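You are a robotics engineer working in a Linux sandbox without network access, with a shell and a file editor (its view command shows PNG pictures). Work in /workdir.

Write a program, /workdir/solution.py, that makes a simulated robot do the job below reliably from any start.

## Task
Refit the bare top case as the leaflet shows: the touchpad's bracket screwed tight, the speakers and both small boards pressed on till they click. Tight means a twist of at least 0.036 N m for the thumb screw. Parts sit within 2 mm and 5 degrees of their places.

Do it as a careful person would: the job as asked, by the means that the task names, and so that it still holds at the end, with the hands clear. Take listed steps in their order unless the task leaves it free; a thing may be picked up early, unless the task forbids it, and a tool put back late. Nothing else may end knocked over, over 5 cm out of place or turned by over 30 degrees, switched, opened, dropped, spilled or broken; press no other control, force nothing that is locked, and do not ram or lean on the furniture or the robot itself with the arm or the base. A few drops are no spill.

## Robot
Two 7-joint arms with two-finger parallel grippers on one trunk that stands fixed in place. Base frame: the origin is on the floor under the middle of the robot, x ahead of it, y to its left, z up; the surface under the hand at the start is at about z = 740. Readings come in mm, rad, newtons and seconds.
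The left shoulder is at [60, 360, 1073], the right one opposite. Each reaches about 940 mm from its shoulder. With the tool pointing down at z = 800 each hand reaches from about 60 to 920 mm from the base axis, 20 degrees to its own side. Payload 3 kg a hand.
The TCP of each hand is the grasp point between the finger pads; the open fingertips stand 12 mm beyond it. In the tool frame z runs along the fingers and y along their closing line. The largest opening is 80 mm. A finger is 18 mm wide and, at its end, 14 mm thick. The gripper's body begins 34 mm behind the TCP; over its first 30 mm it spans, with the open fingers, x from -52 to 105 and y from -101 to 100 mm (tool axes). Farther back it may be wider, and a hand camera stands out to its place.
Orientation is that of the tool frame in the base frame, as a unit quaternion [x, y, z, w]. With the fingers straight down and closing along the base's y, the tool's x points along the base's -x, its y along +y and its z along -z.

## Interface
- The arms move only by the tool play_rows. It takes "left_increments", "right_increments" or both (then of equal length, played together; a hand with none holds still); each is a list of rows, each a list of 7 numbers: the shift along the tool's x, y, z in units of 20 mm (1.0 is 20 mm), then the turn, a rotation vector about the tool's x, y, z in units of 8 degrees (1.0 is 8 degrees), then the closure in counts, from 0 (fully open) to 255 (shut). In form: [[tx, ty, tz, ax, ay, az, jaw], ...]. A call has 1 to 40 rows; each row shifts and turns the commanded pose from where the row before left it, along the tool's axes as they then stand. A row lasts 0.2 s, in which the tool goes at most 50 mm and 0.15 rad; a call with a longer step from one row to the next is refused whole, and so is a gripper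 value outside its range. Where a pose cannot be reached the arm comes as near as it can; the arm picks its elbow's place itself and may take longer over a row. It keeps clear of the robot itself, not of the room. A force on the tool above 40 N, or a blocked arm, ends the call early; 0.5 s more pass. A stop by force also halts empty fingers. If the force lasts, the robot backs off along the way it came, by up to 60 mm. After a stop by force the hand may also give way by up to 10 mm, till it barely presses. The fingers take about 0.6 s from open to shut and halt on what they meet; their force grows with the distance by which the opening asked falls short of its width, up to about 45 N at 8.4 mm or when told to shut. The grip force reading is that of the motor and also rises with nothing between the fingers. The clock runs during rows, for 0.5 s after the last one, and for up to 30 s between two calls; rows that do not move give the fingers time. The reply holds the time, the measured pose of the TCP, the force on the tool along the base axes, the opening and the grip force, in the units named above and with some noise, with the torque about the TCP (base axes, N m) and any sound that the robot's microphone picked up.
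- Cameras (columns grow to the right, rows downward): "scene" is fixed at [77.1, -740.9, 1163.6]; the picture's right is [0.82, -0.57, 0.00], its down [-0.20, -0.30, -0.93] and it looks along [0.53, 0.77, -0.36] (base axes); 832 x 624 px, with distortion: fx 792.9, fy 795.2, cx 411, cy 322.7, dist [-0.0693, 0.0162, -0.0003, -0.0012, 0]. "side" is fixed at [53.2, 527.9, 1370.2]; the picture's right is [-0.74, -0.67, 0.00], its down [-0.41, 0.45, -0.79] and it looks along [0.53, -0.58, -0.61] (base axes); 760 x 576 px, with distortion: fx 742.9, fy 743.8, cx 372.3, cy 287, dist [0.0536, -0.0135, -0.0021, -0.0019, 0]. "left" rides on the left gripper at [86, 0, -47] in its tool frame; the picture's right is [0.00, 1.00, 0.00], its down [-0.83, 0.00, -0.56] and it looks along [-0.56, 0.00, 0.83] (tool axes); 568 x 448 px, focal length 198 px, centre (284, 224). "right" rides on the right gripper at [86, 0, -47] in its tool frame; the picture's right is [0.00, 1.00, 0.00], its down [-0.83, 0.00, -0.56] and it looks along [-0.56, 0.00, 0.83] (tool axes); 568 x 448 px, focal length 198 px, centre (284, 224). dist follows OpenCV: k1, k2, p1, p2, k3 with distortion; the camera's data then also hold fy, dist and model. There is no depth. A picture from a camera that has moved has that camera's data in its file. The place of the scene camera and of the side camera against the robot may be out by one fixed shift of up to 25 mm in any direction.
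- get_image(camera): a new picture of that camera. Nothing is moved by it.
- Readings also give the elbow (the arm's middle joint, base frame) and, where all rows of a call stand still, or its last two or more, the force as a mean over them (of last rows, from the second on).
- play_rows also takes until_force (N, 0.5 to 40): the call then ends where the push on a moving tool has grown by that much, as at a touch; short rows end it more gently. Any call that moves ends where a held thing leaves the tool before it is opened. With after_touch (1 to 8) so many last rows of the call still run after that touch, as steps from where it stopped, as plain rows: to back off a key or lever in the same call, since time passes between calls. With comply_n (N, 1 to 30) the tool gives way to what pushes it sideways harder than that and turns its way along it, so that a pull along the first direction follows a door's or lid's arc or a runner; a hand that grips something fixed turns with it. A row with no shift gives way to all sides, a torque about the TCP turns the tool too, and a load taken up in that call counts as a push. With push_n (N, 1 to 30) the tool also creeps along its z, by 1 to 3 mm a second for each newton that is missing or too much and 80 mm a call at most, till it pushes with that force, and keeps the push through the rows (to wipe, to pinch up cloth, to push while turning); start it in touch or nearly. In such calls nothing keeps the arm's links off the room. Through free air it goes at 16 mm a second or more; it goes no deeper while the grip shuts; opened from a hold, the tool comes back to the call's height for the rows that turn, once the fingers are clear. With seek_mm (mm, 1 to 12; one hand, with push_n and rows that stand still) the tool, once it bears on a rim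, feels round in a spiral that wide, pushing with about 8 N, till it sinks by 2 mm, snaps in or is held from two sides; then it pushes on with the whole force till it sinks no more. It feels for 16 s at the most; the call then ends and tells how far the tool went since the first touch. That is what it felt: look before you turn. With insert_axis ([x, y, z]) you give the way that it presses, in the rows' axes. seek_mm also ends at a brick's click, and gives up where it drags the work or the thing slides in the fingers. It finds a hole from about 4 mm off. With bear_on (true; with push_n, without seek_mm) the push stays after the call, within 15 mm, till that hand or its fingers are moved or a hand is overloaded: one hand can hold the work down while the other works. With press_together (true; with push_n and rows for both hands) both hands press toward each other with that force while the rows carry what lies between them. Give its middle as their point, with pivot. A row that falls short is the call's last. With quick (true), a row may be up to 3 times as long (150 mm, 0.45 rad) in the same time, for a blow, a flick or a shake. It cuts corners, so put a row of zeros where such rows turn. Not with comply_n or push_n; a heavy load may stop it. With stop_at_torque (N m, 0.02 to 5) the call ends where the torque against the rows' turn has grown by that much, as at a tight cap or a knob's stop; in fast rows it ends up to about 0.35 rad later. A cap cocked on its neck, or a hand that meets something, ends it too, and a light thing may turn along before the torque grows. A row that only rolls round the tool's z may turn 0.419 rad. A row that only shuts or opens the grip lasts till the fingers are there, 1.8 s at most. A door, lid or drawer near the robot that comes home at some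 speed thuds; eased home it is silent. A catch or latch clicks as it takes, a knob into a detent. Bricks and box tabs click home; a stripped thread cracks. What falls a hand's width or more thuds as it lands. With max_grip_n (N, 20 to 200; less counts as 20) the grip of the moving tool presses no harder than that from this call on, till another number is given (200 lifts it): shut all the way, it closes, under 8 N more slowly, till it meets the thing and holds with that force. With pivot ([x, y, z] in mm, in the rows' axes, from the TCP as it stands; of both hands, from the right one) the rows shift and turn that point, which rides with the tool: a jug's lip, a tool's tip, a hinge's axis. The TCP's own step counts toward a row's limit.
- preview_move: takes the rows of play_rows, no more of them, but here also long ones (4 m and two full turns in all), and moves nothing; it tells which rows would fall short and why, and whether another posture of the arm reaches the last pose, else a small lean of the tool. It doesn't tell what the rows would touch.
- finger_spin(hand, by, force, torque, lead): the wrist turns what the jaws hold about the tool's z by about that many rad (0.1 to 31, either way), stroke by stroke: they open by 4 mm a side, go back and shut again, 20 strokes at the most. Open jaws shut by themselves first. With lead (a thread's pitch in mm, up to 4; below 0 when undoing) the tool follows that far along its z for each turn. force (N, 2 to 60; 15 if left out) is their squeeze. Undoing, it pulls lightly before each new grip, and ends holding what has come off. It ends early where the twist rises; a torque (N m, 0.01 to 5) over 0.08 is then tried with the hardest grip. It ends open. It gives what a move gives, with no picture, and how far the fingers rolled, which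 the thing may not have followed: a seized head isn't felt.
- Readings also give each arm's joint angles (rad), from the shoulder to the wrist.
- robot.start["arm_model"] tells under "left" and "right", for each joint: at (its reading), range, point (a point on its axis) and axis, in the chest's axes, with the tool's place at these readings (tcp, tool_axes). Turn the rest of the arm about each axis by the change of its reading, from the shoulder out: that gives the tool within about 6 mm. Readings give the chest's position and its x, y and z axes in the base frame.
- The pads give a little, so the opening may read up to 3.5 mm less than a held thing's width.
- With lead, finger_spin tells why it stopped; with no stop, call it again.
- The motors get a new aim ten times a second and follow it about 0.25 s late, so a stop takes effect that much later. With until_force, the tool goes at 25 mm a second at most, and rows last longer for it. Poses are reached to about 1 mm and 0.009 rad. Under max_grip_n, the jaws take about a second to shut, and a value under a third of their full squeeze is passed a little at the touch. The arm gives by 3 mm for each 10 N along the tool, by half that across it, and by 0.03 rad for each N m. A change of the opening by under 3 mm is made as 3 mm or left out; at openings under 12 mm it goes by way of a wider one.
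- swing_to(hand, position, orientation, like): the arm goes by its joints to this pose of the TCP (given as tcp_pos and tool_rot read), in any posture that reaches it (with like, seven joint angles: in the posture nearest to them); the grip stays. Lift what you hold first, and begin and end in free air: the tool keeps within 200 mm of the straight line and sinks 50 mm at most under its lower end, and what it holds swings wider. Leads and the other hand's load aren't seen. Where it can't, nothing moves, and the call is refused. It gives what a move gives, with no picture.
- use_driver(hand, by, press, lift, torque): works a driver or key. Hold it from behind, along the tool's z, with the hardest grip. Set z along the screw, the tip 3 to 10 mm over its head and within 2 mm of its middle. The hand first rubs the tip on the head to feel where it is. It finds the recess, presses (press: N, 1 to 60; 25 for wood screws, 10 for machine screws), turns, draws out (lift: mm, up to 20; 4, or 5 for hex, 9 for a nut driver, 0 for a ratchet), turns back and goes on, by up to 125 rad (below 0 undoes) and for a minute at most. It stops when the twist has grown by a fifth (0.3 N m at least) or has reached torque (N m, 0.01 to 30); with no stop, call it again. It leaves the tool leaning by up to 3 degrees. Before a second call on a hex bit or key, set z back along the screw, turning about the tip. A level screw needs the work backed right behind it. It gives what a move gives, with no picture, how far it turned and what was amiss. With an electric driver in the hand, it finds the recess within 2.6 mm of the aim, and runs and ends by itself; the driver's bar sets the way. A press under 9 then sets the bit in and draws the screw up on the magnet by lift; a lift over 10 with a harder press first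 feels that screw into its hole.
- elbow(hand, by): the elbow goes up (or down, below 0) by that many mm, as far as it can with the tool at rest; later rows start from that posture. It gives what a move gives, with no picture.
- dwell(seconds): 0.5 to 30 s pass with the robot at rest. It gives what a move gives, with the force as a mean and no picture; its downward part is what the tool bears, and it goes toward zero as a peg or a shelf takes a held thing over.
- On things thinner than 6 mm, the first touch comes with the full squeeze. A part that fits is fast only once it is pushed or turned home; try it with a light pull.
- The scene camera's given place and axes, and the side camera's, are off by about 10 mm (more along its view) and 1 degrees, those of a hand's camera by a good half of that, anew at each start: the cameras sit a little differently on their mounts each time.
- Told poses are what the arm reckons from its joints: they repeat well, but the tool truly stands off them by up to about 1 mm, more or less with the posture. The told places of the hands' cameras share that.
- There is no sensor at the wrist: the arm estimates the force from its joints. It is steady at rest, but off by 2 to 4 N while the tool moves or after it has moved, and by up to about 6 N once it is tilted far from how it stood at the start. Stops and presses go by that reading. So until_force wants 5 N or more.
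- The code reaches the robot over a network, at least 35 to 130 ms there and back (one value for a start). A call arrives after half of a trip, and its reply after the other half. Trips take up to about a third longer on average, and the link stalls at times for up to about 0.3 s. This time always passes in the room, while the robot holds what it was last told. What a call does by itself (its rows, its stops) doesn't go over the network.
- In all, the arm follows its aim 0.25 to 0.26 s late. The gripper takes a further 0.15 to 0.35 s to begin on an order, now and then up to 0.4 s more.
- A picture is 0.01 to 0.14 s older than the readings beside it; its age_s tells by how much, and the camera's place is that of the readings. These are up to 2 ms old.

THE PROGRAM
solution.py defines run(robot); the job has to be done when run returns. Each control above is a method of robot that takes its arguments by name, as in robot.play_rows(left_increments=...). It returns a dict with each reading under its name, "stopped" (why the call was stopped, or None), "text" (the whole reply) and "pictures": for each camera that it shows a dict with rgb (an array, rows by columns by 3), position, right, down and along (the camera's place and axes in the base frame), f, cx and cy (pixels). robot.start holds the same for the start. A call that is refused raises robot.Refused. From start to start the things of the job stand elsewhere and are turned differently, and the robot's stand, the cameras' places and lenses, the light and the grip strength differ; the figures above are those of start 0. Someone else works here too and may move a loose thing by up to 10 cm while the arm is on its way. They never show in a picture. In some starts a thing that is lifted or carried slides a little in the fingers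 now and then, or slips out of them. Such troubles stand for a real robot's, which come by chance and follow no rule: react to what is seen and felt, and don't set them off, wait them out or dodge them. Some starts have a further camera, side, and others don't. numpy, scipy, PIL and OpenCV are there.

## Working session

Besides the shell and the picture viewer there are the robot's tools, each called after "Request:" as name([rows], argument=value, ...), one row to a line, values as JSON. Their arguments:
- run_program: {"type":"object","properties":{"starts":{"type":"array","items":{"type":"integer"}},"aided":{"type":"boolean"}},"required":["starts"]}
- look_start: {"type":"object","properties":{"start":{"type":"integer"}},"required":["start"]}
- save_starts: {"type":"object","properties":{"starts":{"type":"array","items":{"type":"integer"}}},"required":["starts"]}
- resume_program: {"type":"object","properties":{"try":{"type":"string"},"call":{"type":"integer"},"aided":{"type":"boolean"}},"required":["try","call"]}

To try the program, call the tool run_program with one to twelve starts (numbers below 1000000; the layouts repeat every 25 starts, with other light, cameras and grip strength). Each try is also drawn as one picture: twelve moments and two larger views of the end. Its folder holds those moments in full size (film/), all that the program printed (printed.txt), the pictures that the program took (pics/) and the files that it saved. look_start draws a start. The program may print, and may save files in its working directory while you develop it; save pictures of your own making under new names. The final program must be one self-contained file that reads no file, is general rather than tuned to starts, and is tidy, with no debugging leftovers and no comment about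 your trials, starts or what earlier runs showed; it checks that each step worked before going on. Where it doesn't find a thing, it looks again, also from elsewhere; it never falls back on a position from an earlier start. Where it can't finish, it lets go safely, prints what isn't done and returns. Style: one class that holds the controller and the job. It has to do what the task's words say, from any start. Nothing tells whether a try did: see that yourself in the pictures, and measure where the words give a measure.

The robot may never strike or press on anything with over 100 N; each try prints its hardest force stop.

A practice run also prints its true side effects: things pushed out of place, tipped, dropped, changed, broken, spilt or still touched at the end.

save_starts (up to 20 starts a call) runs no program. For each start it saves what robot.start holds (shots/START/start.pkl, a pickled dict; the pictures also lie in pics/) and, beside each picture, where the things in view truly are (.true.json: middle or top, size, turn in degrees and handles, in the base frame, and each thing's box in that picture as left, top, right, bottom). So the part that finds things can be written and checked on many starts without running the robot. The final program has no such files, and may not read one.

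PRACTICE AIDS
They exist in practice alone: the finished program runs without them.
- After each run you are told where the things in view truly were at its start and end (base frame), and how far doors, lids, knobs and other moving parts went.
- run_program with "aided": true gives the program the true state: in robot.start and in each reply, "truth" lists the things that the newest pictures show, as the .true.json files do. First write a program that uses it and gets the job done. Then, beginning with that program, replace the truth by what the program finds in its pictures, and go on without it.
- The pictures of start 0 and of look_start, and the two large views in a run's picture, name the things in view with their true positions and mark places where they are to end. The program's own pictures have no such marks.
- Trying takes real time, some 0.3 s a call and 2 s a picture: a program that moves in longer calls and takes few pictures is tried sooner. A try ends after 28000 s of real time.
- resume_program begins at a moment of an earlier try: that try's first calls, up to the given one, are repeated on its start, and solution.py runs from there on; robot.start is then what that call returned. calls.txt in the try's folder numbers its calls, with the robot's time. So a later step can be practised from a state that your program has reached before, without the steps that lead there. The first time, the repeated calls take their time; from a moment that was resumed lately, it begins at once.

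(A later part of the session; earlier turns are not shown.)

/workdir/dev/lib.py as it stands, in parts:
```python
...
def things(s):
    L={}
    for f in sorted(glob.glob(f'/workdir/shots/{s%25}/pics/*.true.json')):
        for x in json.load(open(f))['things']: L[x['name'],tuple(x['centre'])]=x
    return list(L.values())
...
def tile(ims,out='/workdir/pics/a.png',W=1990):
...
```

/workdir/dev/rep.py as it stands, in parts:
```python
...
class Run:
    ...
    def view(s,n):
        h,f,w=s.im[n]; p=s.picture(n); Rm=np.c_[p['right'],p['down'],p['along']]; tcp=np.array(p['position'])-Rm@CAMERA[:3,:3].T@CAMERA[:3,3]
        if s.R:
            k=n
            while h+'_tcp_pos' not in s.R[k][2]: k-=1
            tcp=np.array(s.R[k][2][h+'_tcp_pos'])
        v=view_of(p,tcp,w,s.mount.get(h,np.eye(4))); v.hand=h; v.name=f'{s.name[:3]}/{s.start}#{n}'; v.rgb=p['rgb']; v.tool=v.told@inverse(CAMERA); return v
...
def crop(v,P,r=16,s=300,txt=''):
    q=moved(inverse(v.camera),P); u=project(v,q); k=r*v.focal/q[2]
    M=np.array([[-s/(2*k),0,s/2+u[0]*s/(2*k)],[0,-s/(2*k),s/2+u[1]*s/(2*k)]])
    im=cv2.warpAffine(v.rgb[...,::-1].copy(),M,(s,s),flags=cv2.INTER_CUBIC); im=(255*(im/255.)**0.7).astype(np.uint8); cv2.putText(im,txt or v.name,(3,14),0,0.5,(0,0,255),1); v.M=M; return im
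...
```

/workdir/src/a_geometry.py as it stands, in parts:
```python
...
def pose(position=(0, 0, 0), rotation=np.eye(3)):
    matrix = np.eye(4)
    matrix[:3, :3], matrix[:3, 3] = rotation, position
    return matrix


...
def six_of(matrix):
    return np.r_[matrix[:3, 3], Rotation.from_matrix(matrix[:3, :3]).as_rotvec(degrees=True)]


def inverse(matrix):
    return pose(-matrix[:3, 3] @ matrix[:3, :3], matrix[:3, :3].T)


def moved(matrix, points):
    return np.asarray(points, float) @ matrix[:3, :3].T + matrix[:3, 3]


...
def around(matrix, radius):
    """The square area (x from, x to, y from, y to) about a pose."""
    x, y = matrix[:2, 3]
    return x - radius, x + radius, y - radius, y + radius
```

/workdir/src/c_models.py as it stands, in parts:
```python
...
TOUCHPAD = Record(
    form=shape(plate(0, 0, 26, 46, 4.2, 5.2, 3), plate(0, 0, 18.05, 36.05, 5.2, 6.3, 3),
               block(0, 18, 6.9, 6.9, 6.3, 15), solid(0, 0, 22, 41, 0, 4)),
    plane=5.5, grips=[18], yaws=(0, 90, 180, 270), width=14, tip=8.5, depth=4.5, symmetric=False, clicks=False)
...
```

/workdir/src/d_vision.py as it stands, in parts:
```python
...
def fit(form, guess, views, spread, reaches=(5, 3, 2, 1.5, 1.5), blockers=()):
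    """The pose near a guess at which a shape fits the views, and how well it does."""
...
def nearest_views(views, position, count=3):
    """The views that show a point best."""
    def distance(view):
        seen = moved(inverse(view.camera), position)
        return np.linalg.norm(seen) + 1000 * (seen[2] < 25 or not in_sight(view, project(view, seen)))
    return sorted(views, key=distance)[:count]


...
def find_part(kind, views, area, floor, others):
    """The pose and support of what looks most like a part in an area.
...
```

```bash
cd /workdir/dev; cat t47.py; cat rep.py; cat p1.py; cat e11.py; cat harness.py; ls ../runs | tail -40
```

```text
from rep import *
names={id(k):n for n,k in dict(br=BRACKET,tp=TOUCHPAD,sp=SPEAKER,po=PORT_BOARD,bar=BAR,pw=POWER_BOARD).items()}
for run in sys.argv[1:]:
    R=Run(run); case=R.case['right']; t0=time.time()
    ims=[n for n in R.im if n>2][:22]; views=[R.view(n) for n in ims]
    area=np.repeat(case[:2,3],2)+(-250,220,-432,432); things=[]; o=[]
    logged=[re.search(r'-> \[<(\S+) (\S+) .*> ([\d.]+)\]',l).groups() for l in R.lines if 'find_part' in l][:7]
    for kind,lg in zip((BRACKET, TOUCHPAD, SPEAKER, SPEAKER, PORT_BOARD, BAR, POWER_BOARD),logged):
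        f,s=find_part(kind,views,area,case[2,3],things); things.append(Record(kind=kind,form=kind.form,pose=f))
        p=(inverse(case)@f)[:2,3]; d=np.hypot(p[0]-float(lg[0]),p[1]-float(lg[1]))
        o.append('%s %.2f/%s%s'%(names[id(kind)],s,lg[2],'' if d<3 else ' DIFF%s'%p.round()))
    print(run,' '.join(o),round(time.time()-t0),flush=True)
"""replay a recorded run; hook(n, job) is called before call n"""
from lib import *
import re
def record(run):
    out=[]
    if not os.path.exists(f'/workdir/runs/{run}/rec.pkl'): return out
    f=open(f'/workdir/runs/{run}/rec.pkl','rb')
    while True:
        try: out.append(pickle.load(f))
        except Exception: break
    return out
def toldof(r,h): return pose(r[h+'_tcp_pos'],Rotation.from_quat(r[h+'_tool_rot']).as_matrix())
class Run:
    def __init__(s,run):
        s.R=record(run); s.name=run; s.start=int(run.split('start')[1]); s.mount={}; s.case=None; s.dir=d=f'/workdir/runs/{run}/'
        pngs=sorted([f for f in os.listdir(d+'pics') if f.endswith('.png') and not f.startswith('000_')],key=lambda f:int(f.split('_')[0])); s.im={}; w={'l':80,'r':80}
        s.lines=open(d+'log.txt').read().split('\n')
        for l in s.lines:
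            if m:=re.search(r'#(\d+) ([lr]) .* w ([\d.]+) F',l): w[m[2]]=float(m[3])
            if m:=re.search(r'#(\d+) image (\w+)',l): f=pngs[len(s.im)]; assert m[2] in f; s.im[int(m[1])]=(m[2],d+'pics/'+f,w[m[2][0]])
        fn=d+'cal.pkl'
        if os.path.exists(fn): s.mount,s.case=pickle.load(open(fn,'rb'))
        else:
            mount={}; C=[]
            for h in SIDE:
                m,c,sup=calibrate([s.view(i) for i in s.im if i>2 and s.im[i][0]==h][:5],casec(s.start)); mount[h]=m; C.append(c)
            s.mount,s.case=mount,dict(zip(SIDE,C)); pickle.dump((s.mount,s.case),open(fn,'wb'))
    def picture(s,n):
        h,f,w=s.im[n]; p=dict(s.R[n][2]['pictures'][h]) if s.R else json.load(open(f[:-3]+'json')); p['rgb']=cv2.imread(f)[...,::-1].copy(); return p
    def view(s,n):
        h,f,w=s.im[n]; p=s.picture(n); Rm=np.c_[p['right'],p['down'],p['along']]; tcp=np.array(p['position'])-Rm@CAMERA[:3,:3].T@CAMERA[:3,3]
        if s.R:
            k=n
            while h+'_tcp_pos' not in s.R[k][2]: k-=1
            tcp=np.array(s.R[k][2][h+'_tcp_pos'])
        v=view_of(p,tcp,w,s.mount.get(h,np.eye(4))); v.hand=h; v.name=f'{s.name[:3]}/{s.start}#{n}'; v.rgb=p['rgb']; v.tool=v.told@inverse(CAMERA); return v
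    def truth(s,n,name='thumb screw'):
        t=s.R and s.R[n][2].get('truth') or []; t=t['things'] if isinstance(t,dict) else t
        return [x for x in t if x['name']==name]
def crop(v,P,r=16,s=300,txt=''):
    q=moved(inverse(v.camera),P); u=project(v,q); k=r*v.focal/q[2]
    M=np.array([[-s/(2*k),0,s/2+u[0]*s/(2*k)],[0,-s/(2*k),s/2+u[1]*s/(2*k)]])
    im=cv2.warpAffine(v.rgb[...,::-1].copy(),M,(s,s),flags=cv2.INTER_CUBIC); im=(255*(im/255.)**0.7).astype(np.uint8); cv2.putText(im,txt or v.name,(3,14),0,0.5,(0,0,255),1); v.M=M; return im
def draw(im,v,form,T,col=(0,255,255)):
    P,u,n=visible(v,form,inverse(v.camera)@T)
    for q in u@v.M[:,:2].T+v.M[:,2]: cv2.circle(im,(int(round(q[0])),int(round(q[1]))),1,col,-1)
    return im
import re
def sub(f,a,b):
    p=f'/workdir/src/{f}.py'; s=open(p).read(); assert s.count(a)==1,(f,s.count(a),a); open(p,'w').write(s.replace(a,b))

import random as _rnd
class _Drop(_Proxy):
    """practice only: lets the load go on the way, to exercise the recovery"""
    left = surveys = 0
    def play_rows(self, **k):
        J = _S.job; h = J.held; call = _Proxy.__getattr__(self, 'play_rows'); key = h and h.hand + '_increments'
        if h and key in k and len(k) == 1 and self.left > 0 and not h.attached and len(k[key]) > 3 and k[key][0][6] == 255 and self.rng.random() < 0.95:
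            self.left -= 1
            rows = [list(r) for r in k[key][:min(34, self.rng.randint(2, len(k[key]) + 1))]]
            o = round(255 * (1 - (h.grip.width + 4) / 80))
            for r in rows[-2:]: r[6] = o
            rows += [[0] * 6 + [o]] * 2 + [[0] * 6 + [255]] * 4
            _log('DROP'); r = dict(call(**{key: rows})); r['stopped'] = 'left the tool'; return r
        return call(**k)

class _GiveUp(Exception): pass
def run(robot):
    global ATTEMPTS
    ATTEMPTS = 22
    P = _Drop(robot); _S.job = J = Refit(P); P.rng = _rnd.Random(int(sum(robot.start['pictures']['left']['position']) * 10 + robot.start['pictures']['left']['rgb'][:9, :9].sum()))
    J.persist("ready", J.get_ready); bad = []; survey = J.survey; seen = []
    import builtins
    globals()['print'] = lambda *a, **k: builtins.print(*a, **k) if k or 'slipped' not in str(a) else None
    def counted():
        P.surveys += 1
        if P.surveys > 3: raise _GiveUp()
        survey()
    J.survey = counted
    aside = J.set_aside
    def noted(t):
        if t.form is not SCREW: seen.append('%s%.0f' % (_KN[id(t.kind)][:3], roll(t.pose)))
        return aside(t)
    J.set_aside = noted
    for name, kind, seat in STEPS_BEFORE_SCREWS + STEPS_AFTER_SCREWS:
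        P.left = DROPS[_KN[id(kind)]]; P.surveys = 0
        try: ok = J.persist(name, partial(J.install, kind, level(*seat)))
        except _GiveUp: ok = False; J.lost = False
        if not ok:
            bad.append(name)
            if not kind.clicks: break
    P.left = 0
    J.persist("clear", J.retire)
    print('FAILED' if bad else 'ok', *bad, 'aside:', *seen, 't', J.reading['t'])
DROPS = dict(touchpad=0, bracket=0, speaker=4, power=3, port=3, bar=3)


# ================================================================ development harness
import pickle as _pk, time as _time, traceback as _tb, inspect as _insp
np.set_printoptions(suppress=True, linewidth=200, precision=2)
_LOG = open(globals().get('_LOGNAME', 'log.txt'), 'w', buffering=1)
_KN = {id(TOUCHPAD): 'touchpad', id(BRACKET): 'bracket', id(SPEAKER): 'speaker', id(POWER_BOARD): 'power', id(PORT_BOARD): 'port', id(BAR): 'bar', id(THUMB_SCREW): 'screw'}
_FN = {id(k.form): _KN[id(k)] for k in (TOUCHPAD, BRACKET, SPEAKER, POWER_BOARD, PORT_BOARD, BAR, THUMB_SCREW)}
_FN.update({id(CASE): 'CASE', id(SCREW_HEAD): 'HEAD', id(LEAFLET): 'LEAFLET'})
_S = Record(depth=0, job=None, quiet=0)
def _log(*a): print('%6.1f' % (_S.job.reading['t'] if _S.job else 0), ' ' * _S.depth + ' '.join(map(str, a)), file=_LOG)
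def _fmt(x):
    if isinstance(x, np.ndarray) and x.shape == (4, 4):
        c = _S.job.case if _S.job and _S.job.case is not None and x[2, 3] > 500 and x is not _S.job.case else np.eye(4)
        T = inverse(c) @ x
        if tilt(T) > 100 and x[2, 3] > 759: T = pose(T[:3, 3], T[:3, :3] @ DOWN)
        return '<%.1f %.1f %.1f y%.1f t%.1f>' % (*T[:3, 3], heading(T), tilt(T))
    if isinstance(x, np.ndarray): return str(x) if x.size < 8 else 'arr'
    if isinstance(x, float): return '%.2f' % x
    if isinstance(x, Record):
        if hasattr(x, 'kind'): return _KN[id(x.kind)] + (_fmt(x.pose) if x.pose is not None else '?')
        if id(x) in _KN: return _KN[id(x)]
        if id(x) in _FN: return _FN[id(x)]
        if hasattr(x, 'grip'): return 'plan(%s c%.1f w%s %s)' % (x.hand, x.cost, x.grip.width, _fmt(x.target))
        return '.'
    if isinstance(x, (list, tuple)): return '[%s]' % (' '.join(map(_fmt, x)) if len(x) < 4 else len(x))
    return 'f' if callable(x) else str(x)
def _wrap(name, f, method=True, quiet=False, enter=True):
    def g(*a, **k):
        if _S.quiet: return f(*a, **k)
        head = name + ' ' + ' '.join(_fmt(x) for x in a[method:])
        if enter: _log(head)
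        _S.depth += 1; _S.quiet += quiet; t0 = _time.process_time()
        try: r = f(*a, **k)
        except Exception as e:
            _S.depth -= 1; _S.quiet -= quiet; _log(name, '!!', repr(e)); raise
        _S.depth -= 1; _S.quiet -= quiet; dt = _time.process_time() - t0
        if r is not None or not enter: _log(name if enter else head, '->', _fmt(r), '(%.0fs)' % dt if quiet and dt > 2 else '')
        return r
    return g
for _n in 'persist install lower_onto press_on take fasten run_down tighten make_room set_aside hand_over sweep find_case survey find_leaflet examine recognise confirm head_height refit_case refit_grip come_down lift line_up set_down put_down release settle push sits'.split():
    if hasattr(Refit, _n): setattr(Refit, _n, _wrap(_n, getattr(Refit, _n)))
for _n in 'plan screw_spots height_over'.split():
    if hasattr(Refit, _n): setattr(Refit, _n, _wrap(_n, getattr(Refit, _n), quiet=True, enter=False))
for _n in 'fit fit_part find_part fit_screw calibrate'.split():
    globals()[_n] = _wrap(_n, globals()[_n], False, True, False)

class _Proxy:
    def __init__(self, robot):
        self.r, self.start, self.Refused, self.n = robot, robot.start, robot.Refused, 0
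        self.f = open('rec.pkl', 'wb') if not hasattr(robot, 'replay') else None
        self.save('start', {}, robot.start)
    def save(self, name, k, r):
        if self.f:
            r = dict(r)
            if 'pictures' in r: r['pictures'] = {c: {**p, 'rgb': None} for c, p in r['pictures'].items()}
            _pk.dump((name, k, r), self.f); self.f.flush()
    def __getattr__(self, name):
        def call(**k):
            self.n += 1
            try: r = getattr(self.r, name)(**k)
            except self.Refused as e:
                self.save(name, k, {'refused': str(e)}); _log('#%d' % self.n, name, 'REFUSED', e); raise
            self.save(name, k, r)
            if name == 'get_image': _log('#%d' % self.n, 'image', k['camera'])
            else:
                h = k.get('hand') or ('left' if 'left_increments' in k else 'right')
                T = pose(r[h + '_tcp_pos'], Rotation.from_quat(r[h + '_tool_rot']).as_matrix()); c = _S.job.case
                T = pose((T if c is None else inverse(c) @ T)[:3, 3], T[:3, :3] @ DOWN)
                extra = [l for l in r['text'].split('\n') if l.startswith(('heard', 'stopped', 'note')) or name != 'play_rows' and ':' in l and not l.startswith(('left', 'right', 't:', 'chest'))]
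                extra = ' | '.join(extra).replace("the force on the tool changed by as much as was asked; the commanded pose now lies on the row's line, as far along as the tool got", 'FORCE')
                _log('#%d' % self.n, h[0], len(k.get(h + '_increments', [])) or name, '<%.1f %.1f %.1f y%.1f t%.1f>' % (*T[:3, 3], heading(T), tilt(T)), 'w', r[h + '_grip_width'], 'F', r[h + '_ft_force'], 'J', ','.join('%.1f' % q for q in r[h + '_joint angles']),
                     ' '.join('%s=%s' % (a, b) for a, b in k.items() if not a.endswith(('increments', 'axis', 'hand'))), extra[:400])
            return r
        return call

def run(robot):
    _S.job = Refit(_Proxy(robot))
    try: _S.job.run()
    except Exception:
        _log(_tb.format_exc()); print(_tb.format_exc()[-700:])
    print('t', _S.job.reading['t'], 'cpu', round(_time.process_time()))
021_start249
022_start226
022_start229
022_start243
023_start250
023_start252
023_start253
023_start255
023_start256
023_start257
023_start259
023_start262
023_start263
023_start264
023_start267
023_start270
024_start259
024_start276
024_start279
024_start283
024_start285
024_start286
024_start290
024_start291
024_start293
024_start294
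024_start296
024_start297
025_start12
025_start13
025_start16
025_start22
025_start3
025_start7
026_start13
026_start16
026_start17
026_start20
026_start22
026_start6
```

```bash
cd /workdir/dev; for r in ../runs/026_*; do echo $r; grep -n -E 'find_part|calibrate|find_leaflet| fit LEAFLET' $r/log.txt | head -18 | cut -c1-200; done
```

```text
../runs/026_start13
35:  29.9   calibrate [5] <622.2 -27.5 752.5 y-0.0 t0.0> -> [<-3.1 1.5 4.7 y0.0 t0.3> <3.2 -2.3 -0.2 y0.1 t0.0> 0.91] 
61:  61.7   calibrate [5] <625.4 -29.8 752.4 y0.1 t0.0> -> [<5.5 2.8 1.3 y-0.2 t0.8> <-1.0 -0.6 -1.1 y0.0 t0.1> 0.81] 
64:  61.7   find_leaflet [22]
65:  61.7    fit LEAFLET <200.0 -8.2 -12.2 y-4.1 t0.2> [22] [6] [5] -> [<195.9 -10.7 -8.3 y-4.1 t0.1> 0.59] 
66:  61.7    fit LEAFLET <184.8 -197.2 -12.7 y-4.1 t0.2> [22] [6] [5] -> [<182.8 -199.3 -8.9 y-4.2 t0.2> 0.38] 
67:  61.7    fit LEAFLET <172.8 -185.2 -12.7 y-10.1 t0.2> [22] [6] [5] -> [<177.1 -184.4 -11.2 y-12.1 t0.2> 0.34] 
68:  61.7    fit LEAFLET <218.3 189.8 -11.8 y-7.1 t0.2> [22] [6] [5] -> [<216.2 196.9 -9.8 y-5.9 t0.1> 0.40] 
69:  61.7    fit LEAFLET <176.0 -29.2 -12.3 y-12.1 t0.2> [22] [6] [5] -> [<178.8 -27.7 -11.0 y-13.4 t0.2> 0.26] 
70:  61.7    fit LEAFLET <176.0 -38.2 -12.3 y-12.1 t0.2> [22] [6] [5] -> [<177.6 -37.4 -10.7 y-13.2 t0.2> 0.25] 
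71:  61.7    fit LEAFLET <155.1 42.8 -12.2 y18.9 t0.2> [22] [6] [5] -> [<156.3 42.7 -11.1 y18.7 t0.2> 0.27] 
72:  61.7    fit LEAFLET <155.3 183.8 -11.9 y-5.1 t0.2> [22] [6] [5] -> [<151.5 186.7 -12.3 y-4.8 t0.2> 0.29] 
73:  61.7   find_part bracket [22] [ 374.37  844.37 -462.2   401.8 ] 751.33 [] -> [<-44.0 250.3 5.2 y-3.0 t0.1> 0.89] (9s)
74:  61.7   find_part touchpad [22] [ 374.37  844.37 -462.2   401.8 ] 751.33 [bracket<-44.0 250.3 5.2 y-3.0 t0.1>] -> [<116.3 219.3 -3.6 y26.3 t0.2> 0.87] (8s)
75:  61.7   find_part speaker [22] [ 374.37  844.37 -462.2   401.8 ] 751.33 [bracket<-44.0 250.3 5.2 y-3.0 t0.1> touchpad<116.3 219.3 -3.6 y26.3 t0.2>] -> [<-134.1 200.3 4.9 y8.0 t0.1> 0.87] (5s)
76:  61.7   find_part speaker [22] [ 374.37  844.37 -462.2   401.8 ] 751.33 [bracket<-44.0 250.3 5.2 y-3.0 t0.1> touchpad<116.3 219.3 -3.6 y26.3 t0.2> speaker<-134.1 200.3 4.9 y8.0 t0.1>] -> [<-134.1 
77:  61.7   find_part port [22] [ 374.37  844.37 -462.2   401.8 ] 751.33 [4] -> [<-10.4 -304.9 3.9 y-0.1 t0.1> 0.85] (6s)
78:  61.7   find_part bar [22] [ 374.37  844.37 -462.2   401.8 ] 751.33 [5] -> [<-105.0 -274.8 3.7 y2.0 t4.0> 0.69] (13s)
79:  61.7   find_part power [22] [ 374.37  844.37 -462.2   401.8 ] 751.33 [6] -> [<-10.2 -214.8 4.0 y-0.1 t0.1> 0.78] (5s)
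../runs/026_start16
35:  31.4   calibrate [5] <770.3 61.3 752.5 y1.1 t0.0> -> [<4.3 1.7 3.0 y-0.1 t0.8> <5.2 9.7 -0.3 y-1.0 t0.1> 0.87] 
61:  63.4   calibrate [5] <775.3 71.1 752.3 y0.1 t0.1> -> [<-1.7 -1.5 11.3 y-0.3 t0.1> <-0.0 -0.9 -0.1 y-0.0 t0.1> 0.83] 
64:  63.4   find_leaflet [22]
65:  63.4    fit LEAFLET <209.0 -74.1 -12.2 y-7.0 t0.1> [22] [6] [5] -> [<202.6 -79.0 -9.3 y-6.5 t0.1> 0.79] 
66:  63.4    fit LEAFLET <203.0 -113.1 -12.2 y-7.0 t0.1> [22] [6] [5] -> [<199.4 -109.5 -9.5 y-6.6 t0.1> 0.63] 
67:  63.4    fit LEAFLET <215.0 -26.1 -12.2 y-7.0 t0.1> [22] [6] [5] -> [<209.4 -22.7 -9.4 y-6.8 t0.1> 0.67] 
68:  63.4    fit LEAFLET <242.1 147.9 -12.1 y-10.0 t0.1> [22] [6] [5] -> [<240.9 148.8 -11.0 y-9.8 t0.1> 0.31] 
69:  63.4    fit LEAFLET <164.0 -62.1 -12.3 y8.0 t0.1> [22] [6] [5] -> [<169.3 -68.3 -12.8 y10.4 t0.1> 0.27] 
70:  63.4    fit LEAFLET <164.0 -50.1 -12.3 y8.0 t0.1> [22] [6] [5] -> [<169.1 -46.2 -13.4 y10.9 t0.1> 0.26] 
71:  63.4    fit LEAFLET <155.1 190.0 -12.3 y-4.0 t0.1> [22] [6] [5] -> [<148.8 186.7 -13.4 y-3.7 t0.1> 0.37] 
72:  63.4    fit LEAFLET <155.1 169.0 -12.3 y-4.0 t0.1> [22] [6] [5] -> [<148.9 168.5 -14.1 y-3.6 t0.1> 0.36] 
73:  63.4   find_part bracket [22] [ 525.21  995.21 -361.85  502.15] 752.21 [] -> [<-45.3 250.7 4.1 y-2.9 t0.1> 0.88] (9s)
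74:  63.4   find_part touchpad [22] [ 525.21  995.21 -361.85  502.15] 752.21 [bracket<-45.3 250.7 4.1 y-2.9 t0.1>] -> [<58.9 305.7 -2.8 y-53.5 t3.0> 0.89] (9s)
75:  63.4   find_part speaker [22] [ 525.21  995.21 -361.85  502.15] 752.21 [bracket<-45.3 250.7 4.1 y-2.9 t0.1> touchpad<58.9 305.7 -2.8 y-53.5 t3.0>] -> [<-135.1 200.7 3.9 y8.1 t0.1> 0.84] (5s)
76:  63.4   find_part speaker [22] [ 525.21  995.21 -361.85  502.15] 752.21 [bracket<-45.3 250.7 4.1 y-2.9 t0.1> touchpad<58.9 305.7 -2.8 y-53.5 t3.0> speaker<-135.1 200.7 3.9 y8.1 t0.1>] -> [<-135.2 
77:  63.4   find_part port [22] [ 525.21  995.21 -361.85  502.15] 752.21 [4] -> [<-10.2 -304.9 3.9 y-0.1 t0.1> 0.81] (6s)
78:  63.4   find_part bar [22] [ 525.21  995.21 -361.85  502.15] 752.21 [5] -> [<-105.0 -274.9 3.9 y2.0 t7.2> 0.78] (8s)
79:  63.4   find_part power [22] [ 525.21  995.21 -361.85  502.15] 752.21 [6] -> [<-10.1 -214.9 3.9 y0.2 t0.1> 0.79] (5s)
../runs/026_start17
35:  32.0   calibrate [5] <620.4 121.2 752.5 y0.2 t0.0> -> [<-1.4 7.3 -2.4 y0.2 t0.1> <4.9 -0.9 -0.6 y-0.1 t0.0> 0.88] 
61:  65.0   calibrate [5] <625.4 120.2 752.0 y0.0 t0.0> -> [<6.4 -0.2 -4.7 y0.3 t0.4> <-0.5 0.4 0.4 y0.1 t0.0> 0.83] 
64:  65.0   find_leaflet [22]
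65:  65.0    fit LEAFLET <224.0 6.6 -12.1 y7.9 t0.1> [22] [6] [5] -> [<219.6 7.4 -8.8 y7.6 t0.1> 0.83] 
66:  65.0    fit LEAFLET <206.3 123.6 -12.1 y7.9 t0.1> [22] [6] [5] -> [<204.0 121.9 -8.7 y7.5 t0.1> 0.63] 
67:  65.0    fit LEAFLET <217.7 -158.4 -12.2 y-2.1 t0.1> [22] [6] [5] -> [<219.3 -165.3 -12.4 y-2.7 t0.1> 0.32] 
68:  65.0    fit LEAFLET <170.0 -17.3 -12.2 y-11.1 t0.1> [22] [6] [5] -> [<172.0 -19.0 -12.3 y-12.4 t0.1> 0.22] 
69:  65.0    fit LEAFLET <167.0 -35.3 -12.2 y-10.1 t0.1> [22] [6] [5] -> [<170.1 -35.8 -12.7 y-11.8 t0.1> 0.22] 
70:  65.0    fit LEAFLET <154.8 -113.3 -12.3 y-7.1 t0.1> [22] [6] [5] -> [<151.1 -112.3 -13.7 y-6.6 t0.1> 0.23] 
71:  65.0    fit LEAFLET <154.7 -158.3 -12.3 y-6.1 t0.1> [22] [6] [5] -> [<149.8 -160.6 -14.2 y-5.1 t0.1> 0.25] 
72:  65.0    fit LEAFLET <175.8 -128.3 -12.3 y-12.1 t0.1> [22] [6] [5] -> [<175.5 -128.3 -11.5 y-12.9 t0.1> 0.22] 
73:  65.0   find_part bracket [22] [ 374.87  844.87 -311.45  552.55] 752.26 [] -> [<-44.3 250.0 3.7 y-3.0 t0.1> 0.87] (10s)
74:  65.0   find_part touchpad [22] [ 374.87  844.87 -311.45  552.55] 752.26 [bracket<-44.3 250.0 3.7 y-3.0 t0.1>] -> [<117.8 21.4 -1.7 y86.2 t10.9> 0.74] (12s)
75:  65.0   find_part speaker [22] [ 374.87  844.87 -311.45  552.55] 752.26 [bracket<-44.3 250.0 3.7 y-3.0 t0.1> touchpad<117.8 21.4 -1.7 y86.2 t10.9>] -> [<-134.6 200.1 3.5 y7.8 t0.1> 0.84] (5s)
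76:  65.0   find_part speaker [22] [ 374.87  844.87 -311.45  552.55] 752.26 [bracket<-44.3 250.0 3.7 y-3.0 t0.1> touchpad<117.8 21.4 -1.7 y86.2 t10.9> speaker<-134.6 200.1 3.5 y7.8 t0.1>] -> [<-134.4 
77:  65.0   find_part port [22] [ 374.87  844.87 -311.45  552.55] 752.26 [4] -> [<-10.3 -305.1 3.9 y-0.0 t0.1> 0.76] (6s)
78:  65.0   find_part bar [22] [ 374.87  844.87 -311.45  552.55] 752.26 [5] -> [<-105.8 -275.1 1.5 y1.9 t0.1> 0.62] (14s)
79:  65.0   find_part power [22] [ 374.87  844.87 -311.45  552.55] 752.26 [6] -> [<-10.2 -215.1 3.8 y-0.1 t0.1> 0.73] (5s)
../runs/026_start20
35:  28.5   calibrate [5] <726.6 69.5 752.5 y0.2 t0.0> -> [<1.6 5.3 5.7 y-0.3 t0.4> <-1.6 0.8 -0.7 y-0.1 t0.1> 0.90] 
61:  58.4   calibrate [5] <724.9 70.3 751.8 y0.1 t0.1> -> [<3.0 1.2 1.5 y-0.4 t0.6> <0.7 -0.4 3.0 y-0.1 t0.0> 0.78] 
64:  58.4   find_leaflet [22]
65:  58.4    fit LEAFLET <188.0 -44.1 -12.1 y3.0 t0.1> [22] [6] [5] -> [<188.2 -46.8 -10.7 y3.4 t0.2> 0.55] 
66:  58.4    fit LEAFLET <173.1 147.9 -12.3 y5.0 t0.1> [22] [6] [5] -> [<176.2 149.0 -12.1 y5.2 t0.1> 0.35] 
67:  58.4    fit LEAFLET <173.1 162.9 -12.3 y5.0 t0.1> [22] [6] [5] -> [<172.9 163.3 -10.4 y4.6 t0.1> 0.38] 
68:  58.4    fit LEAFLET <167.0 12.9 -12.2 y10.0 t0.1> [22] [6] [5] -> [<168.8 8.3 -11.0 y10.8 t0.1> 0.32] 
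69:  58.4    fit LEAFLET <167.0 27.9 -12.2 y10.0 t0.1> [22] [6] [5] -> [<165.6 27.9 -9.7 y10.1 t0.1> 0.29] 
70:  58.4    fit LEAFLET <164.1 99.9 -12.3 y10.0 t0.1> [22] [6] [5] -> [<164.6 101.5 -9.5 y10.3 t0.1> 0.30] 
71:  58.4    fit LEAFLET <161.1 117.9 -12.3 y10.0 t0.1> [22] [6] [5] -> [<162.1 115.7 -9.2 y10.8 t0.1> 0.30] 
72:  58.4    fit LEAFLET <155.0 -47.1 -12.2 y-6.0 t0.1> [22] [6] [5] -> [<159.1 -43.8 -12.1 y-8.2 t0.1> 0.28] 
73:  58.4   find_part bracket [22] [ 475.67  945.67 -362.1   501.9 ] 754.71 [] -> [<-45.9 250.5 1.0 y-3.0 t0.1> 0.84] (9s)
74:  58.4   find_part touchpad [22] [ 475.67  945.67 -362.1   501.9 ] 754.71 [bracket<-45.9 250.5 1.0 y-3.0 t0.1>] -> [<67.1 184.7 -2.5 y72.7 t5.6> 0.90] (8s)
75:  58.4   find_part speaker [22] [ 475.67  945.67 -362.1   501.9 ] 754.71 [bracket<-45.9 250.5 1.0 y-3.0 t0.1> touchpad<67.1 184.7 -2.5 y72.7 t5.6>] -> [<-136.0 200.4 1.0 y8.1 t0.1> 0.88] (5s)
76:  58.4   find_part speaker [22] [ 475.67  945.67 -362.1   501.9 ] 754.71 [bracket<-45.9 250.5 1.0 y-3.0 t0.1> touchpad<67.1 184.7 -2.5 y72.7 t5.6> speaker<-136.0 200.4 1.0 y8.1 t0.1>] -> [<-135.9 3
77:  58.4   find_part port [22] [ 475.67  945.67 -362.1   501.9 ] 754.71 [4] -> [<-10.3 -305.0 3.8 y0.0 t0.1> 0.89] (6s)
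78:  58.4   find_part bar [22] [ 475.67  945.67 -362.1   501.9 ] 754.71 [5] -> [<-105.0 -275.1 3.7 y2.0 t2.8> 0.70] (8s)
79:  58.4   find_part power [22] [ 475.67  945.67 -362.1   501.9 ] 754.71 [6] -> [<-10.1 -215.1 4.0 y-0.0 t0.1> 0.78] (5s)
../runs/026_start22
35:  29.7   calibrate [5] <724.5 10.1 752.5 y-0.1 t0.0> -> [<5.8 1.3 1.1 y0.1 t0.5> <0.9 9.1 -0.0 y0.0 t0.1> 0.86] 
61:  59.9   calibrate [5] <725.5 19.4 752.4 y-0.1 t0.1> -> [<0.5 1.4 -1.9 y-0.3 t0.3> <-0.3 0.8 -0.4 y0.1 t0.0> 0.88] 
64:  59.9   find_leaflet [22]
65:  59.9    fit LEAFLET <179.0 60.9 -12.4 y-1.0 t0.1> [22] [6] [5] -> [<174.3 60.0 -7.2 y-1.2 t0.0> 0.73] 
66:  59.9    fit LEAFLET <161.0 -32.1 -12.5 y-8.0 t0.1> [22] [6] [5] -> [<160.6 -29.9 -10.9 y-8.8 t0.1> 0.32] 
67:  59.9    fit LEAFLET <167.0 12.9 -12.4 y-8.0 t0.1> [22] [6] [5] -> [<165.2 11.4 -11.0 y-9.3 t0.1> 0.31] 
68:  59.9    fit LEAFLET <161.1 153.9 -12.2 y12.0 t0.1> [22] [6] [5] -> [<160.0 151.0 -8.6 y11.7 t0.1> 0.35] 
69:  59.9    fit LEAFLET <163.9 -176.1 -12.7 y-8.0 t0.1> [22] [6] [5] -> [<164.4 -169.4 -10.9 y-8.8 t0.1> 0.37] 
70:  59.9    fit LEAFLET <166.9 -158.1 -12.7 y-8.0 t0.1> [22] [6] [5] -> [<165.8 -162.8 -11.2 y-8.6 t0.1> 0.36] 
71:  59.9    fit LEAFLET <163.9 -134.1 -12.6 y-8.0 t0.1> [22] [6] [5] -> [<163.1 -134.5 -10.1 y-8.5 t0.0> 0.29] 
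72:  59.9    fit LEAFLET <163.9 -116.1 -12.6 y-8.0 t0.1> [22] [6] [5] -> [<163.8 -115.0 -11.4 y-8.4 t0.1> 0.28] 
73:  59.9   find_part bracket [22] [ 475.17  945.17 -411.85  452.15] 752.11 [] -> [<-44.3 249.2 4.3 y-3.1 t0.0> 0.79] (10s)
74:  59.9   find_part touchpad [22] [ 475.17  945.17 -411.85  452.15] 752.11 [bracket<-44.3 249.2 4.3 y-3.1 t0.0>] -> [<99.1 17.6 2.5 y-49.9 t10.4> 0.66] (21s)
75:  59.9   find_part speaker [22] [ 475.17  945.17 -411.85  452.15] 752.11 [bracket<-44.3 249.2 4.3 y-3.1 t0.0> touchpad<99.1 17.6 2.5 y-49.9 t10.4>] -> [<-134.2 299.6 4.9 y-6.2 t0.1> 0.82] (5s)
76:  59.9   find_part speaker [22] [ 475.17  945.17 -411.85  452.15] 752.11 [bracket<-44.3 249.2 4.3 y-3.1 t0.0> touchpad<99.1 17.6 2.5 y-49.9 t10.4> speaker<-134.2 299.6 4.9 y-6.2 t0.1>] -> [<-134.5 
77:  59.9   find_part port [22] [ 475.17  945.17 -411.85  452.15] 752.11 [4] -> [<-10.2 -305.1 3.5 y-0.0 t0.1> 0.90] (6s)
78:  59.9   find_part bar [22] [ 475.17  945.17 -411.85  452.15] 752.11 [5] -> [<-105.2 -274.9 3.1 y2.0 t4.4> 0.76] (7s)
79:  59.9   find_part power [22] [ 475.17  945.17 -411.85  452.15] 752.11 [6] -> [<-10.2 -215.0 3.7 y0.1 t0.1> 0.80] (5s)
../runs/026_start6
35:  29.4   calibrate [5] <676.6 74.5 752.5 y0.2 t0.0> -> [<-6.5 -0.2 5.2 y-0.4 t0.8> <-1.8 -4.6 -0.2 y-0.1 t0.1> 0.88] 
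61:  59.8   calibrate [5] <674.8 69.8 752.3 y0.0 t0.1> -> [<-0.7 2.0 -1.5 y-0.1 t0.4> <-0.4 -0.4 -1.5 y-0.0 t0.1> 0.85] 
64:  59.8   find_leaflet [22]
65:  59.8    fit LEAFLET <179.0 -98.0 -12.2 y4.0 t0.2> [22] [6] [5] -> [<175.5 -96.1 -9.9 y3.9 t0.2> 0.65] 
66:  59.8    fit LEAFLET <161.1 52.0 -11.9 y7.0 t0.2> [22] [6] [5] -> [<163.0 54.5 -10.7 y6.5 t0.3> 0.37] 
67:  59.8    fit LEAFLET <155.1 121.0 -11.7 y7.0 t0.2> [22] [6] [5] -> [<154.8 115.0 -9.0 y7.0 t0.3> 0.35] 
68:  59.8    fit LEAFLET <224.0 0.9 -11.8 y-15.0 t0.2> [22] [6] [5] -> [<222.2 -0.6 -11.3 y-15.3 t0.2> 0.26] 
69:  59.8    fit LEAFLET <221.1 81.9 -11.6 y-15.0 t0.2> [22] [6] [5] -> [<218.8 76.9 -11.1 y-15.0 t0.3> 0.22] 
70:  59.8    fit LEAFLET <224.1 96.9 -11.5 y-15.0 t0.2> [22] [6] [5] -> [<224.2 97.0 -11.3 y-15.6 t0.2> 0.23] 
71:  59.8    fit LEAFLET <227.1 108.9 -11.5 y-16.0 t0.2> [22] [6] [5] -> [<229.0 112.0 -12.0 y-15.7 t0.3> 0.27] 
72:  59.8    fit LEAFLET <239.0 -98.1 -12.0 y-18.0 t0.2> [22] [6] [5] -> [<238.2 -99.1 -11.8 y-15.6 t0.2> 0.25] 
73:  59.8   find_part bracket [22] [ 424.4   894.4  -362.47  501.53] 750.94 [] -> [<-44.4 250.5 5.8 y-3.0 t0.2> 0.83] (10s)
74:  59.8   find_part touchpad [22] [ 424.4   894.4  -362.47  501.53] 750.94 [bracket<-44.4 250.5 5.8 y-3.0 t0.2>] -> [<209.4 -183.9 -0.0 y1.0 t4.6> 0.60] (21s)
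75:  59.8   find_part speaker [22] [ 424.4   894.4  -362.47  501.53] 750.94 [bracket<-44.4 250.5 5.8 y-3.0 t0.2> touchpad<209.4 -183.9 -0.0 y1.0 t4.6>] -> [<-134.7 200.4 5.4 y7.9 t0.2> 0.86] (5s)
76:  59.8   find_part speaker [22] [ 424.4   894.4  -362.47  501.53] 750.94 [bracket<-44.4 250.5 5.8 y-3.0 t0.2> touchpad<209.4 -183.9 -0.0 y1.0 t4.6> speaker<-134.7 200.4 5.4 y7.9 t0.2>] -> [<-134.7 
77:  59.8   find_part port [22] [ 424.4   894.4  -362.47  501.53] 750.94 [4] -> [<-10.2 -304.9 4.6 y-0.1 t0.2> 0.87] (6s)
78:  59.8   find_part bar [22] [ 424.4   894.4  -362.47  501.53] 750.94 [5] -> [<-105.4 -275.0 3.0 y1.9 t0.3> 0.69] (14s)
79:  59.8   find_part power [22] [ 424.4   894.4  -362.47  501.53] 750.94 [6] -> [<-10.1 -215.2 4.3 y-0.2 t0.2> 0.81] (5s)
```

```bash
cd /workdir/dev; cat lib.py | head -40; sed -n 80,135p ../runs/026_start6/log.txt | cut -c1-190; grep -h 'find_part touchpad \[22' ../runs/02[0-4]*/log.txt | sed 's/.*->//' | sort -k6 | head -60 | tr '\n' ';'
```

```text
import pickle,glob,json,sys,time,os
for f in ('a_geometry','b_shapes','c_models','d_vision','e_grips','f_class'): exec(open(f'/workdir/src/{f}.py').read())
np.set_printoptions(suppress=True,linewidth=200,precision=2)
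def load(f,mount=np.eye(4)):
    d=pickle.load(open(f,'rb')); h=list(d['pictures'])[0]; p=d['pictures'][h]
    v=view_of(p,d['told'][:3,3],d['width'],d.get('mount',mount)); v.hand=h; v.name=f.split('/')[-1][:-4]; v.rgb=p['rgb']; v.truth=d.get('truth'); return v
def things(s):
    L={}
    for f in sorted(glob.glob(f'/workdir/shots/{s%25}/pics/*.true.json')):
        for x in json.load(open(f))['things']: L[x['name'],tuple(x['centre'])]=x
    return list(L.values())
def casec(s):
    b=[x for x in things(s) if x['name']=='steel bracket'][0]['centre']; return level(b[0]+45,b[1]-250,752.)
def overlay(v,form,T,s=4,m=12,blockers=(),txt=''):
    P,u,n=visible(v,form,inverse(v.camera)@T,blockers)
    if len(u)<3: return np.zeros((0,0,3),np.uint8)
    a=np.clip(u.min(0)-m,0,[567,447]).astype(int); b=np.clip(u.max(0)+m,0,[567,447]).astype(int)
    if s<0: s=max(1,min(8,int(-s/max(b-a))))
    im=cv2.resize(v.rgb[a[1]:b[1],a[0]:b[0],::-1],None,fx=s,fy=s,interpolation=cv2.INTER_CUBIC)
    for q in u-a: cv2.circle(im,(int(round((q[0]+.5)*s-.5)),int(round((q[1]+.5)*s-.5))),1,(0,255,255),-1)
    im=im[::-1,::-1].copy(); cv2.putText(im,txt or v.name,(3,14),0,0.5,(0,0,255),1); return im
def tile(ims,out='/workdir/pics/a.png',W=1990):
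    rows=[];cur=[];w=0
    for i in ims:
        if i.size==0: continue
        i=i[:,:W]
        if w+i.shape[1]>W: rows.append(cur);cur=[];w=0
        cur.append(i);w+=i.shape[1]
    rows.append(cur); R=[]
    for r in rows:
        H=max(i.shape[0] for i in r); x=np.hstack([cv2.copyMakeBorder(i,0,H-i.shape[0],0,0,0) for i in r]); R.append(cv2.copyMakeBorder(x,0,2,0,W-x.shape[1],0))
    cv2.imwrite(out,np.vstack(R))
  59.8   screw_spots [22] [ 424.4   894.4  -362.47  501.53] 10 -> [10] (11s)
  59.8   examine screw<25.9 -288.0 0.8 y-0.0 t0.2>
  59.8    #49 r 9 <70.1 -288.1 41.3 y0.2 t0.2> w 80.0 F [1.3, 0.1, 0.9] J 0.2,0.8,0.1,1.6,-0.1,0.8,0.2  
  92.2    #50 image right
  92.2    #51 r 18 <2.9 -249.1 41.1 y119.9 t0.2> w 80.0 F [3.7, 0.4, -1.0] J -0.1,0.8,0.4,1.8,-0.5,0.7,-1.5  
  96.5    #52 image right
  96.5    #53 r 10 <3.0 -326.4 41.0 y60.1 t0.0> w 80.0 F [1.8, -0.7, 0.4] J -0.1,0.7,0.2,1.9,-0.3,0.6,-0.7  
  99.1    #54 image right
  99.1    recognise screw<25.9 -288.0 0.8 y-0.0 t0.2>
  99.1     fit_screw [. . .] [ 700.4  -218.47  752.44] [.] -> [<26.7 -287.8 2.5 y-0.0 t0.2> 1.09] 
  99.1    recognise -> <26.7 -287.8 2.5 y-0.0 t0.2> 
  99.1   examine screw<-71.6 -106.5 5.5 y-0.0 t0.2>
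  99.1    #55 r 8 <-49.4 -66.6 46.4 y60.1 t0.1> w 80.0 F [2.7, -0.5, -0.2] J 0.3,0.8,0.3,1.7,-0.3,0.7,-0.3  
 101.6    #56 image right
 101.6    #57 r 18 <-116.5 -106.2 45.4 y179.8 t0.2> w 80.0 F [2.0, 1.0, -1.0] J -0.1,0.7,0.6,2.0,-0.7,0.7,-2.1  
 105.8    #58 image right
 105.8    #59 r 10 <-49.8 -144.1 45.6 y119.9 t0.3> w 80.0 F [2.0, 0.6, 0.1] J 0.0,0.7,0.5,1.9,-0.5,0.7,-1.3  
 108.4    #60 image right
 108.4    recognise screw<-71.6 -106.5 5.5 y-0.0 t0.2>
 108.4     fit_screw [. . .] [602.9  -36.97 756.94] [.] -> [<-69.9 -108.1 7.0 y-0.0 t0.2> 1.12] 
 108.4    recognise -> <-69.9 -108.1 7.0 y-0.0 t0.2> 
 108.4   examine screw<102.3 -367.5 0.9 y-0.0 t0.2>
 108.4    #61 r 7 <79.8 -330.4 40.2 y119.9 t0.3> w 80.0 F [0.5, -0.2, 0.1] J -0.2,0.9,0.4,1.5,-0.4,0.8,-1.7  
 110.8    #62 image right
 110.8    #63 r 22 <147.4 -367.5 41.2 y-0.2 t0.4> w 80.0 F [-0.2, 0.0, -0.7] J 0.1,1.1,0.0,1.1,-0.0,1.0,0.1  
 115.8    #64 image right
 115.8    #65 r 10 <80.0 -406.2 40.9 y59.9 t0.2> w 80.0 F [3.2, -0.3, 0.7] J -0.2,0.8,0.2,1.6,-0.3,0.8,-0.9  
 118.4    #66 image right
 118.4    recognise screw<102.3 -367.5 0.9 y-0.0 t0.2>
 118.4     fit_screw [. . .] [ 776.9  -297.97  752.44] [.] -> [<102.7 -366.9 2.8 y-0.0 t0.2> 1.06] 
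 118.4    recognise -> <102.7 -366.9 2.8 y-0.0 t0.2> 
 118.4   examine screw<-226.1 -160.4 -7.6 y-0.0 t0.2>
 118.4    #67 r 11 <-203.5 -120.7 33.1 y59.8 t0.3> w 80.0 F [3.0, -0.2, 0.1] J 0.3,0.5,0.3,2.3,-0.4,0.4,-0.1  
 121.7    #68 image right
 121.7    #69 r 18 <-270.8 -158.8 32.9 y179.8 t0.2> w 80.0 F [1.8, -0.6, 0.8] J -0.1,0.5,0.7,2.5,-0.8,0.4,-1.9  
 125.9    #70 image right
 125.9    #71 r 10 <-203.9 -200.3 31.7 y120.0 t0.3> w 80.0 F [2.5, 0.6, -0.3] J -0.1,0.4,0.5,2.4,-0.6,0.4,-1.2  
 128.5    #72 image right
 128.5    recognise screw<-226.1 -160.4 -7.6 y-0.0 t0.2>
 128.5     fit_screw [. . .] [448.4  -90.97 744.44] [.] -> [<-224.8 -159.1 -5.7 y-0.0 t0.2> 1.04] 
 128.5    recognise -> <-224.8 -159.1 -5.7 y-0.0 t0.2> 
 128.5 persist -> True 
 128.5 persist touchpad f
 128.5  install touchpad <-50.1 0.0 -3.8 y0.0 t0.0>
 128.5   make_room touchpad<209.4 -183.9 -0.0 y1.0 t4.6> <-50.1 0.0 -3.8 y0.0 t0.0>
 128.5   plan touchpad<209.4 -183.9 -0.0 y1.0 t4.6> [40] [[<-50.1 0.0 -3.8 y0.0 t0.0> 0]] -> None 
 128.5   examine touchpad<209.4 -183.9 -0.0 y1.0 t4.6> None
 128.5    #73 r 18 <124.0 -216.0 38.9 y19.9 t0.0> w 80.0 F [1.7, 0.8, -0.5] J 0.2,1.1,0.1,1.1,-0.1,1.0,-0.0  
 133.0    #74 image right
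 133.0    #75 r 7 <87.6 -139.2 39.2 y-20.0 t0.2> w 80.0 F [0.7, 0.6, 1.2] J 0.4,1.0,0.0,1.2,-0.0,0.9,0.7  
 135.0    #76 image right
 135.0    recognise touchpad<209.4 -183.9 -0.0 y1.0 t4.6>
 135.0     fit_part touchpad <209.4 -183.9 -0.0 y1.0 t4.6> [. .] [10] -> [<204.1 -182.6 2.3 y1.1 t34.6> 0.53] 
 135.0     find_part touchpad [. .] [4] 750.94 [10] -> [<296.1 -181.2 9.9 y-83.9 t0.2> 0.76] (6s)
 135.0    recognise -> <296.1 -181.2 9.9 y-83.9 t0.2> 
 135.0   examine !! RuntimeError('it lies out of reach')
 [<73.1 -22.0 1.1 y-2.4 t5.5> 0.50] (16s); [<65.4 6.9 1.3 y-48.0 t0.1> 0.54] (21s); [<35.0 208.1 1.1 y179.4 t15.5> 0.65] (8s); [<98.3 17.4 2.1 y-50.2 t10.7> 0.65] (8s); [<117.0 20.5 -0.5 y86.0 t11.0> 0.66] (17s); [<122.6 18.2 -3.6 y-169.5 t5.2> 0.66] (20s); [<122.3 17.8 -3.8 y-169.1 t5.1> 0.66] (8s); [<20.1 -76.0 2.9 y152.4 t5.3> 0.71] (9s); [<74.9 -11.3 2.5 y-146.9 t2.6> 0.73] (8s); [<99.2 17.8 2.2 y-50.2 t10.6> 0.75] (9s); [<44.0 -17.8 0.1 y141.4 t0.0> 0.76] (8s); [<43.5 -17.9 0.8 y141.3 t0.0> 0.77] (8s); [<20.3 -74.9 1.2 y152.6 t3.9> 0.79] (8s); [<43.8 -18.0 0.4 y141.3 t0.0> 0.80] (10s); [<123.0 18.0 -3.4 y-169.5 t6.1> 0.80] (8s); [<75.1 172.7 0.2 y126.2 t6.8> 0.81] (7s); [<41.7 120.2 3.4 y3.8 t0.1> 0.81] (8s); [<41.6 121.2 3.2 y4.0 t0.1> 0.82] (8s); [<43.5 -18.2 0.7 y141.3 t0.1> 0.82] (9s); [<65.6 6.7 2.1 y-48.3 t2.5> 0.82] (9s); [<41.9 121.1 1.3 y3.7 t0.1> 0.83] (8s); [<113.2 185.1 -1.0 y-162.6 t2.1> 0.84] (7s); [<70.7 241.0 0.4 y-77.8 t8.8> 0.84] (7s); [<20.1 -75.1 1.9 y152.6 t3.9> 0.84] (8s); [<89.4 184.2 -0.6 y154.2 t5.3> 0.84] (8s); [<67.3 185.5 -1.0 y72.8 t5.6> 0.85] (7s); [<70.9 278.5 -0.7 y58.8 t11.1> 0.85] (7s); [<35.3 207.8 2.3 y179.6 t19.8> 0.87] (7s); [<117.6 196.0 -4.2 y-173.3 t1.8> 0.87] (8s); [<60.5 305.0 -3.4 y-53.6 t3.0> 0.87] (8s); [<63.7 284.2 -4.8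 y88.7 t0.1> 0.87] (8s); [<75.0 171.5 -1.8 y126.3 t6.7> 0.87] (8s); [<54.0 157.9 1.0 y-52.7 t8.2> 0.88] (8s); [<64.9 285.8 -3.7 y88.9 t0.0> 0.88] (8s); [<53.7 158.0 1.2 y-52.7 t8.2> 0.89] (7s); [<59.2 304.4 -2.4 y7.2 t3.0> 0.89] (7s); [<37.6 287.5 1.1 y17.3 t6.7> 0.89] (8s); [<90.6 183.0 0.6 y153.9 t5.4> 0.89] (8s); [<34.6 289.9 -1.3 y17.6 t6.7> 0.89] (9s); [<35.0 289.8 -1.3 y17.6 t6.8> 0.90] (10s); [<63.4 285.7 -4.9 y88.9 t0.1> 0.90] (10s); [<68.1 183.6 0.1 y72.5 t5.6> 0.90] (7s); [<59.0 305.4 -1.3 y-53.4 t3.3> 0.90] (8s); [<63.4 285.7 -5.1 y88.8 t0.1> 0.90] (8s); [<90.1 183.8 -0.5 y153.8 t5.4> 0.90] (8s); [<70.6 278.4 -0.4 y58.8 t10.7> 0.91] (7s); [<74.1 216.9 2.0 y38.1 t9.0> 0.91] (7s); [<60.5 291.5 -4.1 y-76.8 t5.5> 0.91] (8s); [<35.7 290.4 0.3 y17.6 t6.4> 0.91] (9s); [<114.4 219.3 -5.8 y26.3 t0.1> 0.92] (7s); [<60.1 293.3 -3.4 y-76.7 t5.4> 0.94] (8s);
```

```bash
cd /workdir/dev; cat > t60.py <<'E'
from rep import *
R=Run('026_start6'); case=R.case['right']
t=[x for x in things(6) if 'touch' in x['name']][0]; print(t['centre'],t.get('turn'),{k:v for k,v in t.items() if k not in('box',)})
P=np.array(t['centre'],float); print(moved(inverse(case),P))
ims=[n for n in R.im if n>2][:22]; views=[R.view(n) for n in ims]
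vs=nearest_views(views,P,6)
tile([crop(v,P,75,480) for v in vs])
f,s=find_part(TOUCHPAD,views,around(pose(P),20),case[2,3],[]); print(six_of(inverse(case)@f),s)
for v in vs: print(v.name,fit(TOUCHPAD.form,f,[v],[.2]*6,[1.5])[1], np.linalg.norm(v.camera[:3,3]-P))
E
python t60.py
```

```text
[747.0, 311.0, 762.0] None {'name': 'touchpad', 'centre': [747.0, 311.0, 762.0], 'size': [92.0, 52.0, 15.0], 'yaw': -168.0, 'tilt': 9, 'foot_top_z': [747.0, 777.0]}
[ 72.55 241.44  12.19]
[ 72.4  241.85   3.06   0.18  -0.01 -73.15] 0.3501439217072064
026/6#17 0.06705086584255394 156.8712810370029
026/6#7 0.5922236967814763 199.98112522441494
026/6#19 0.04996983747789084 209.51566613473105
026/6#15 0.3988000290482633 211.63186128860588
026/6#5 0.5453812940658057 277.1114864311738
026/6#21 0.10278101873135127 292.46408495084177
```

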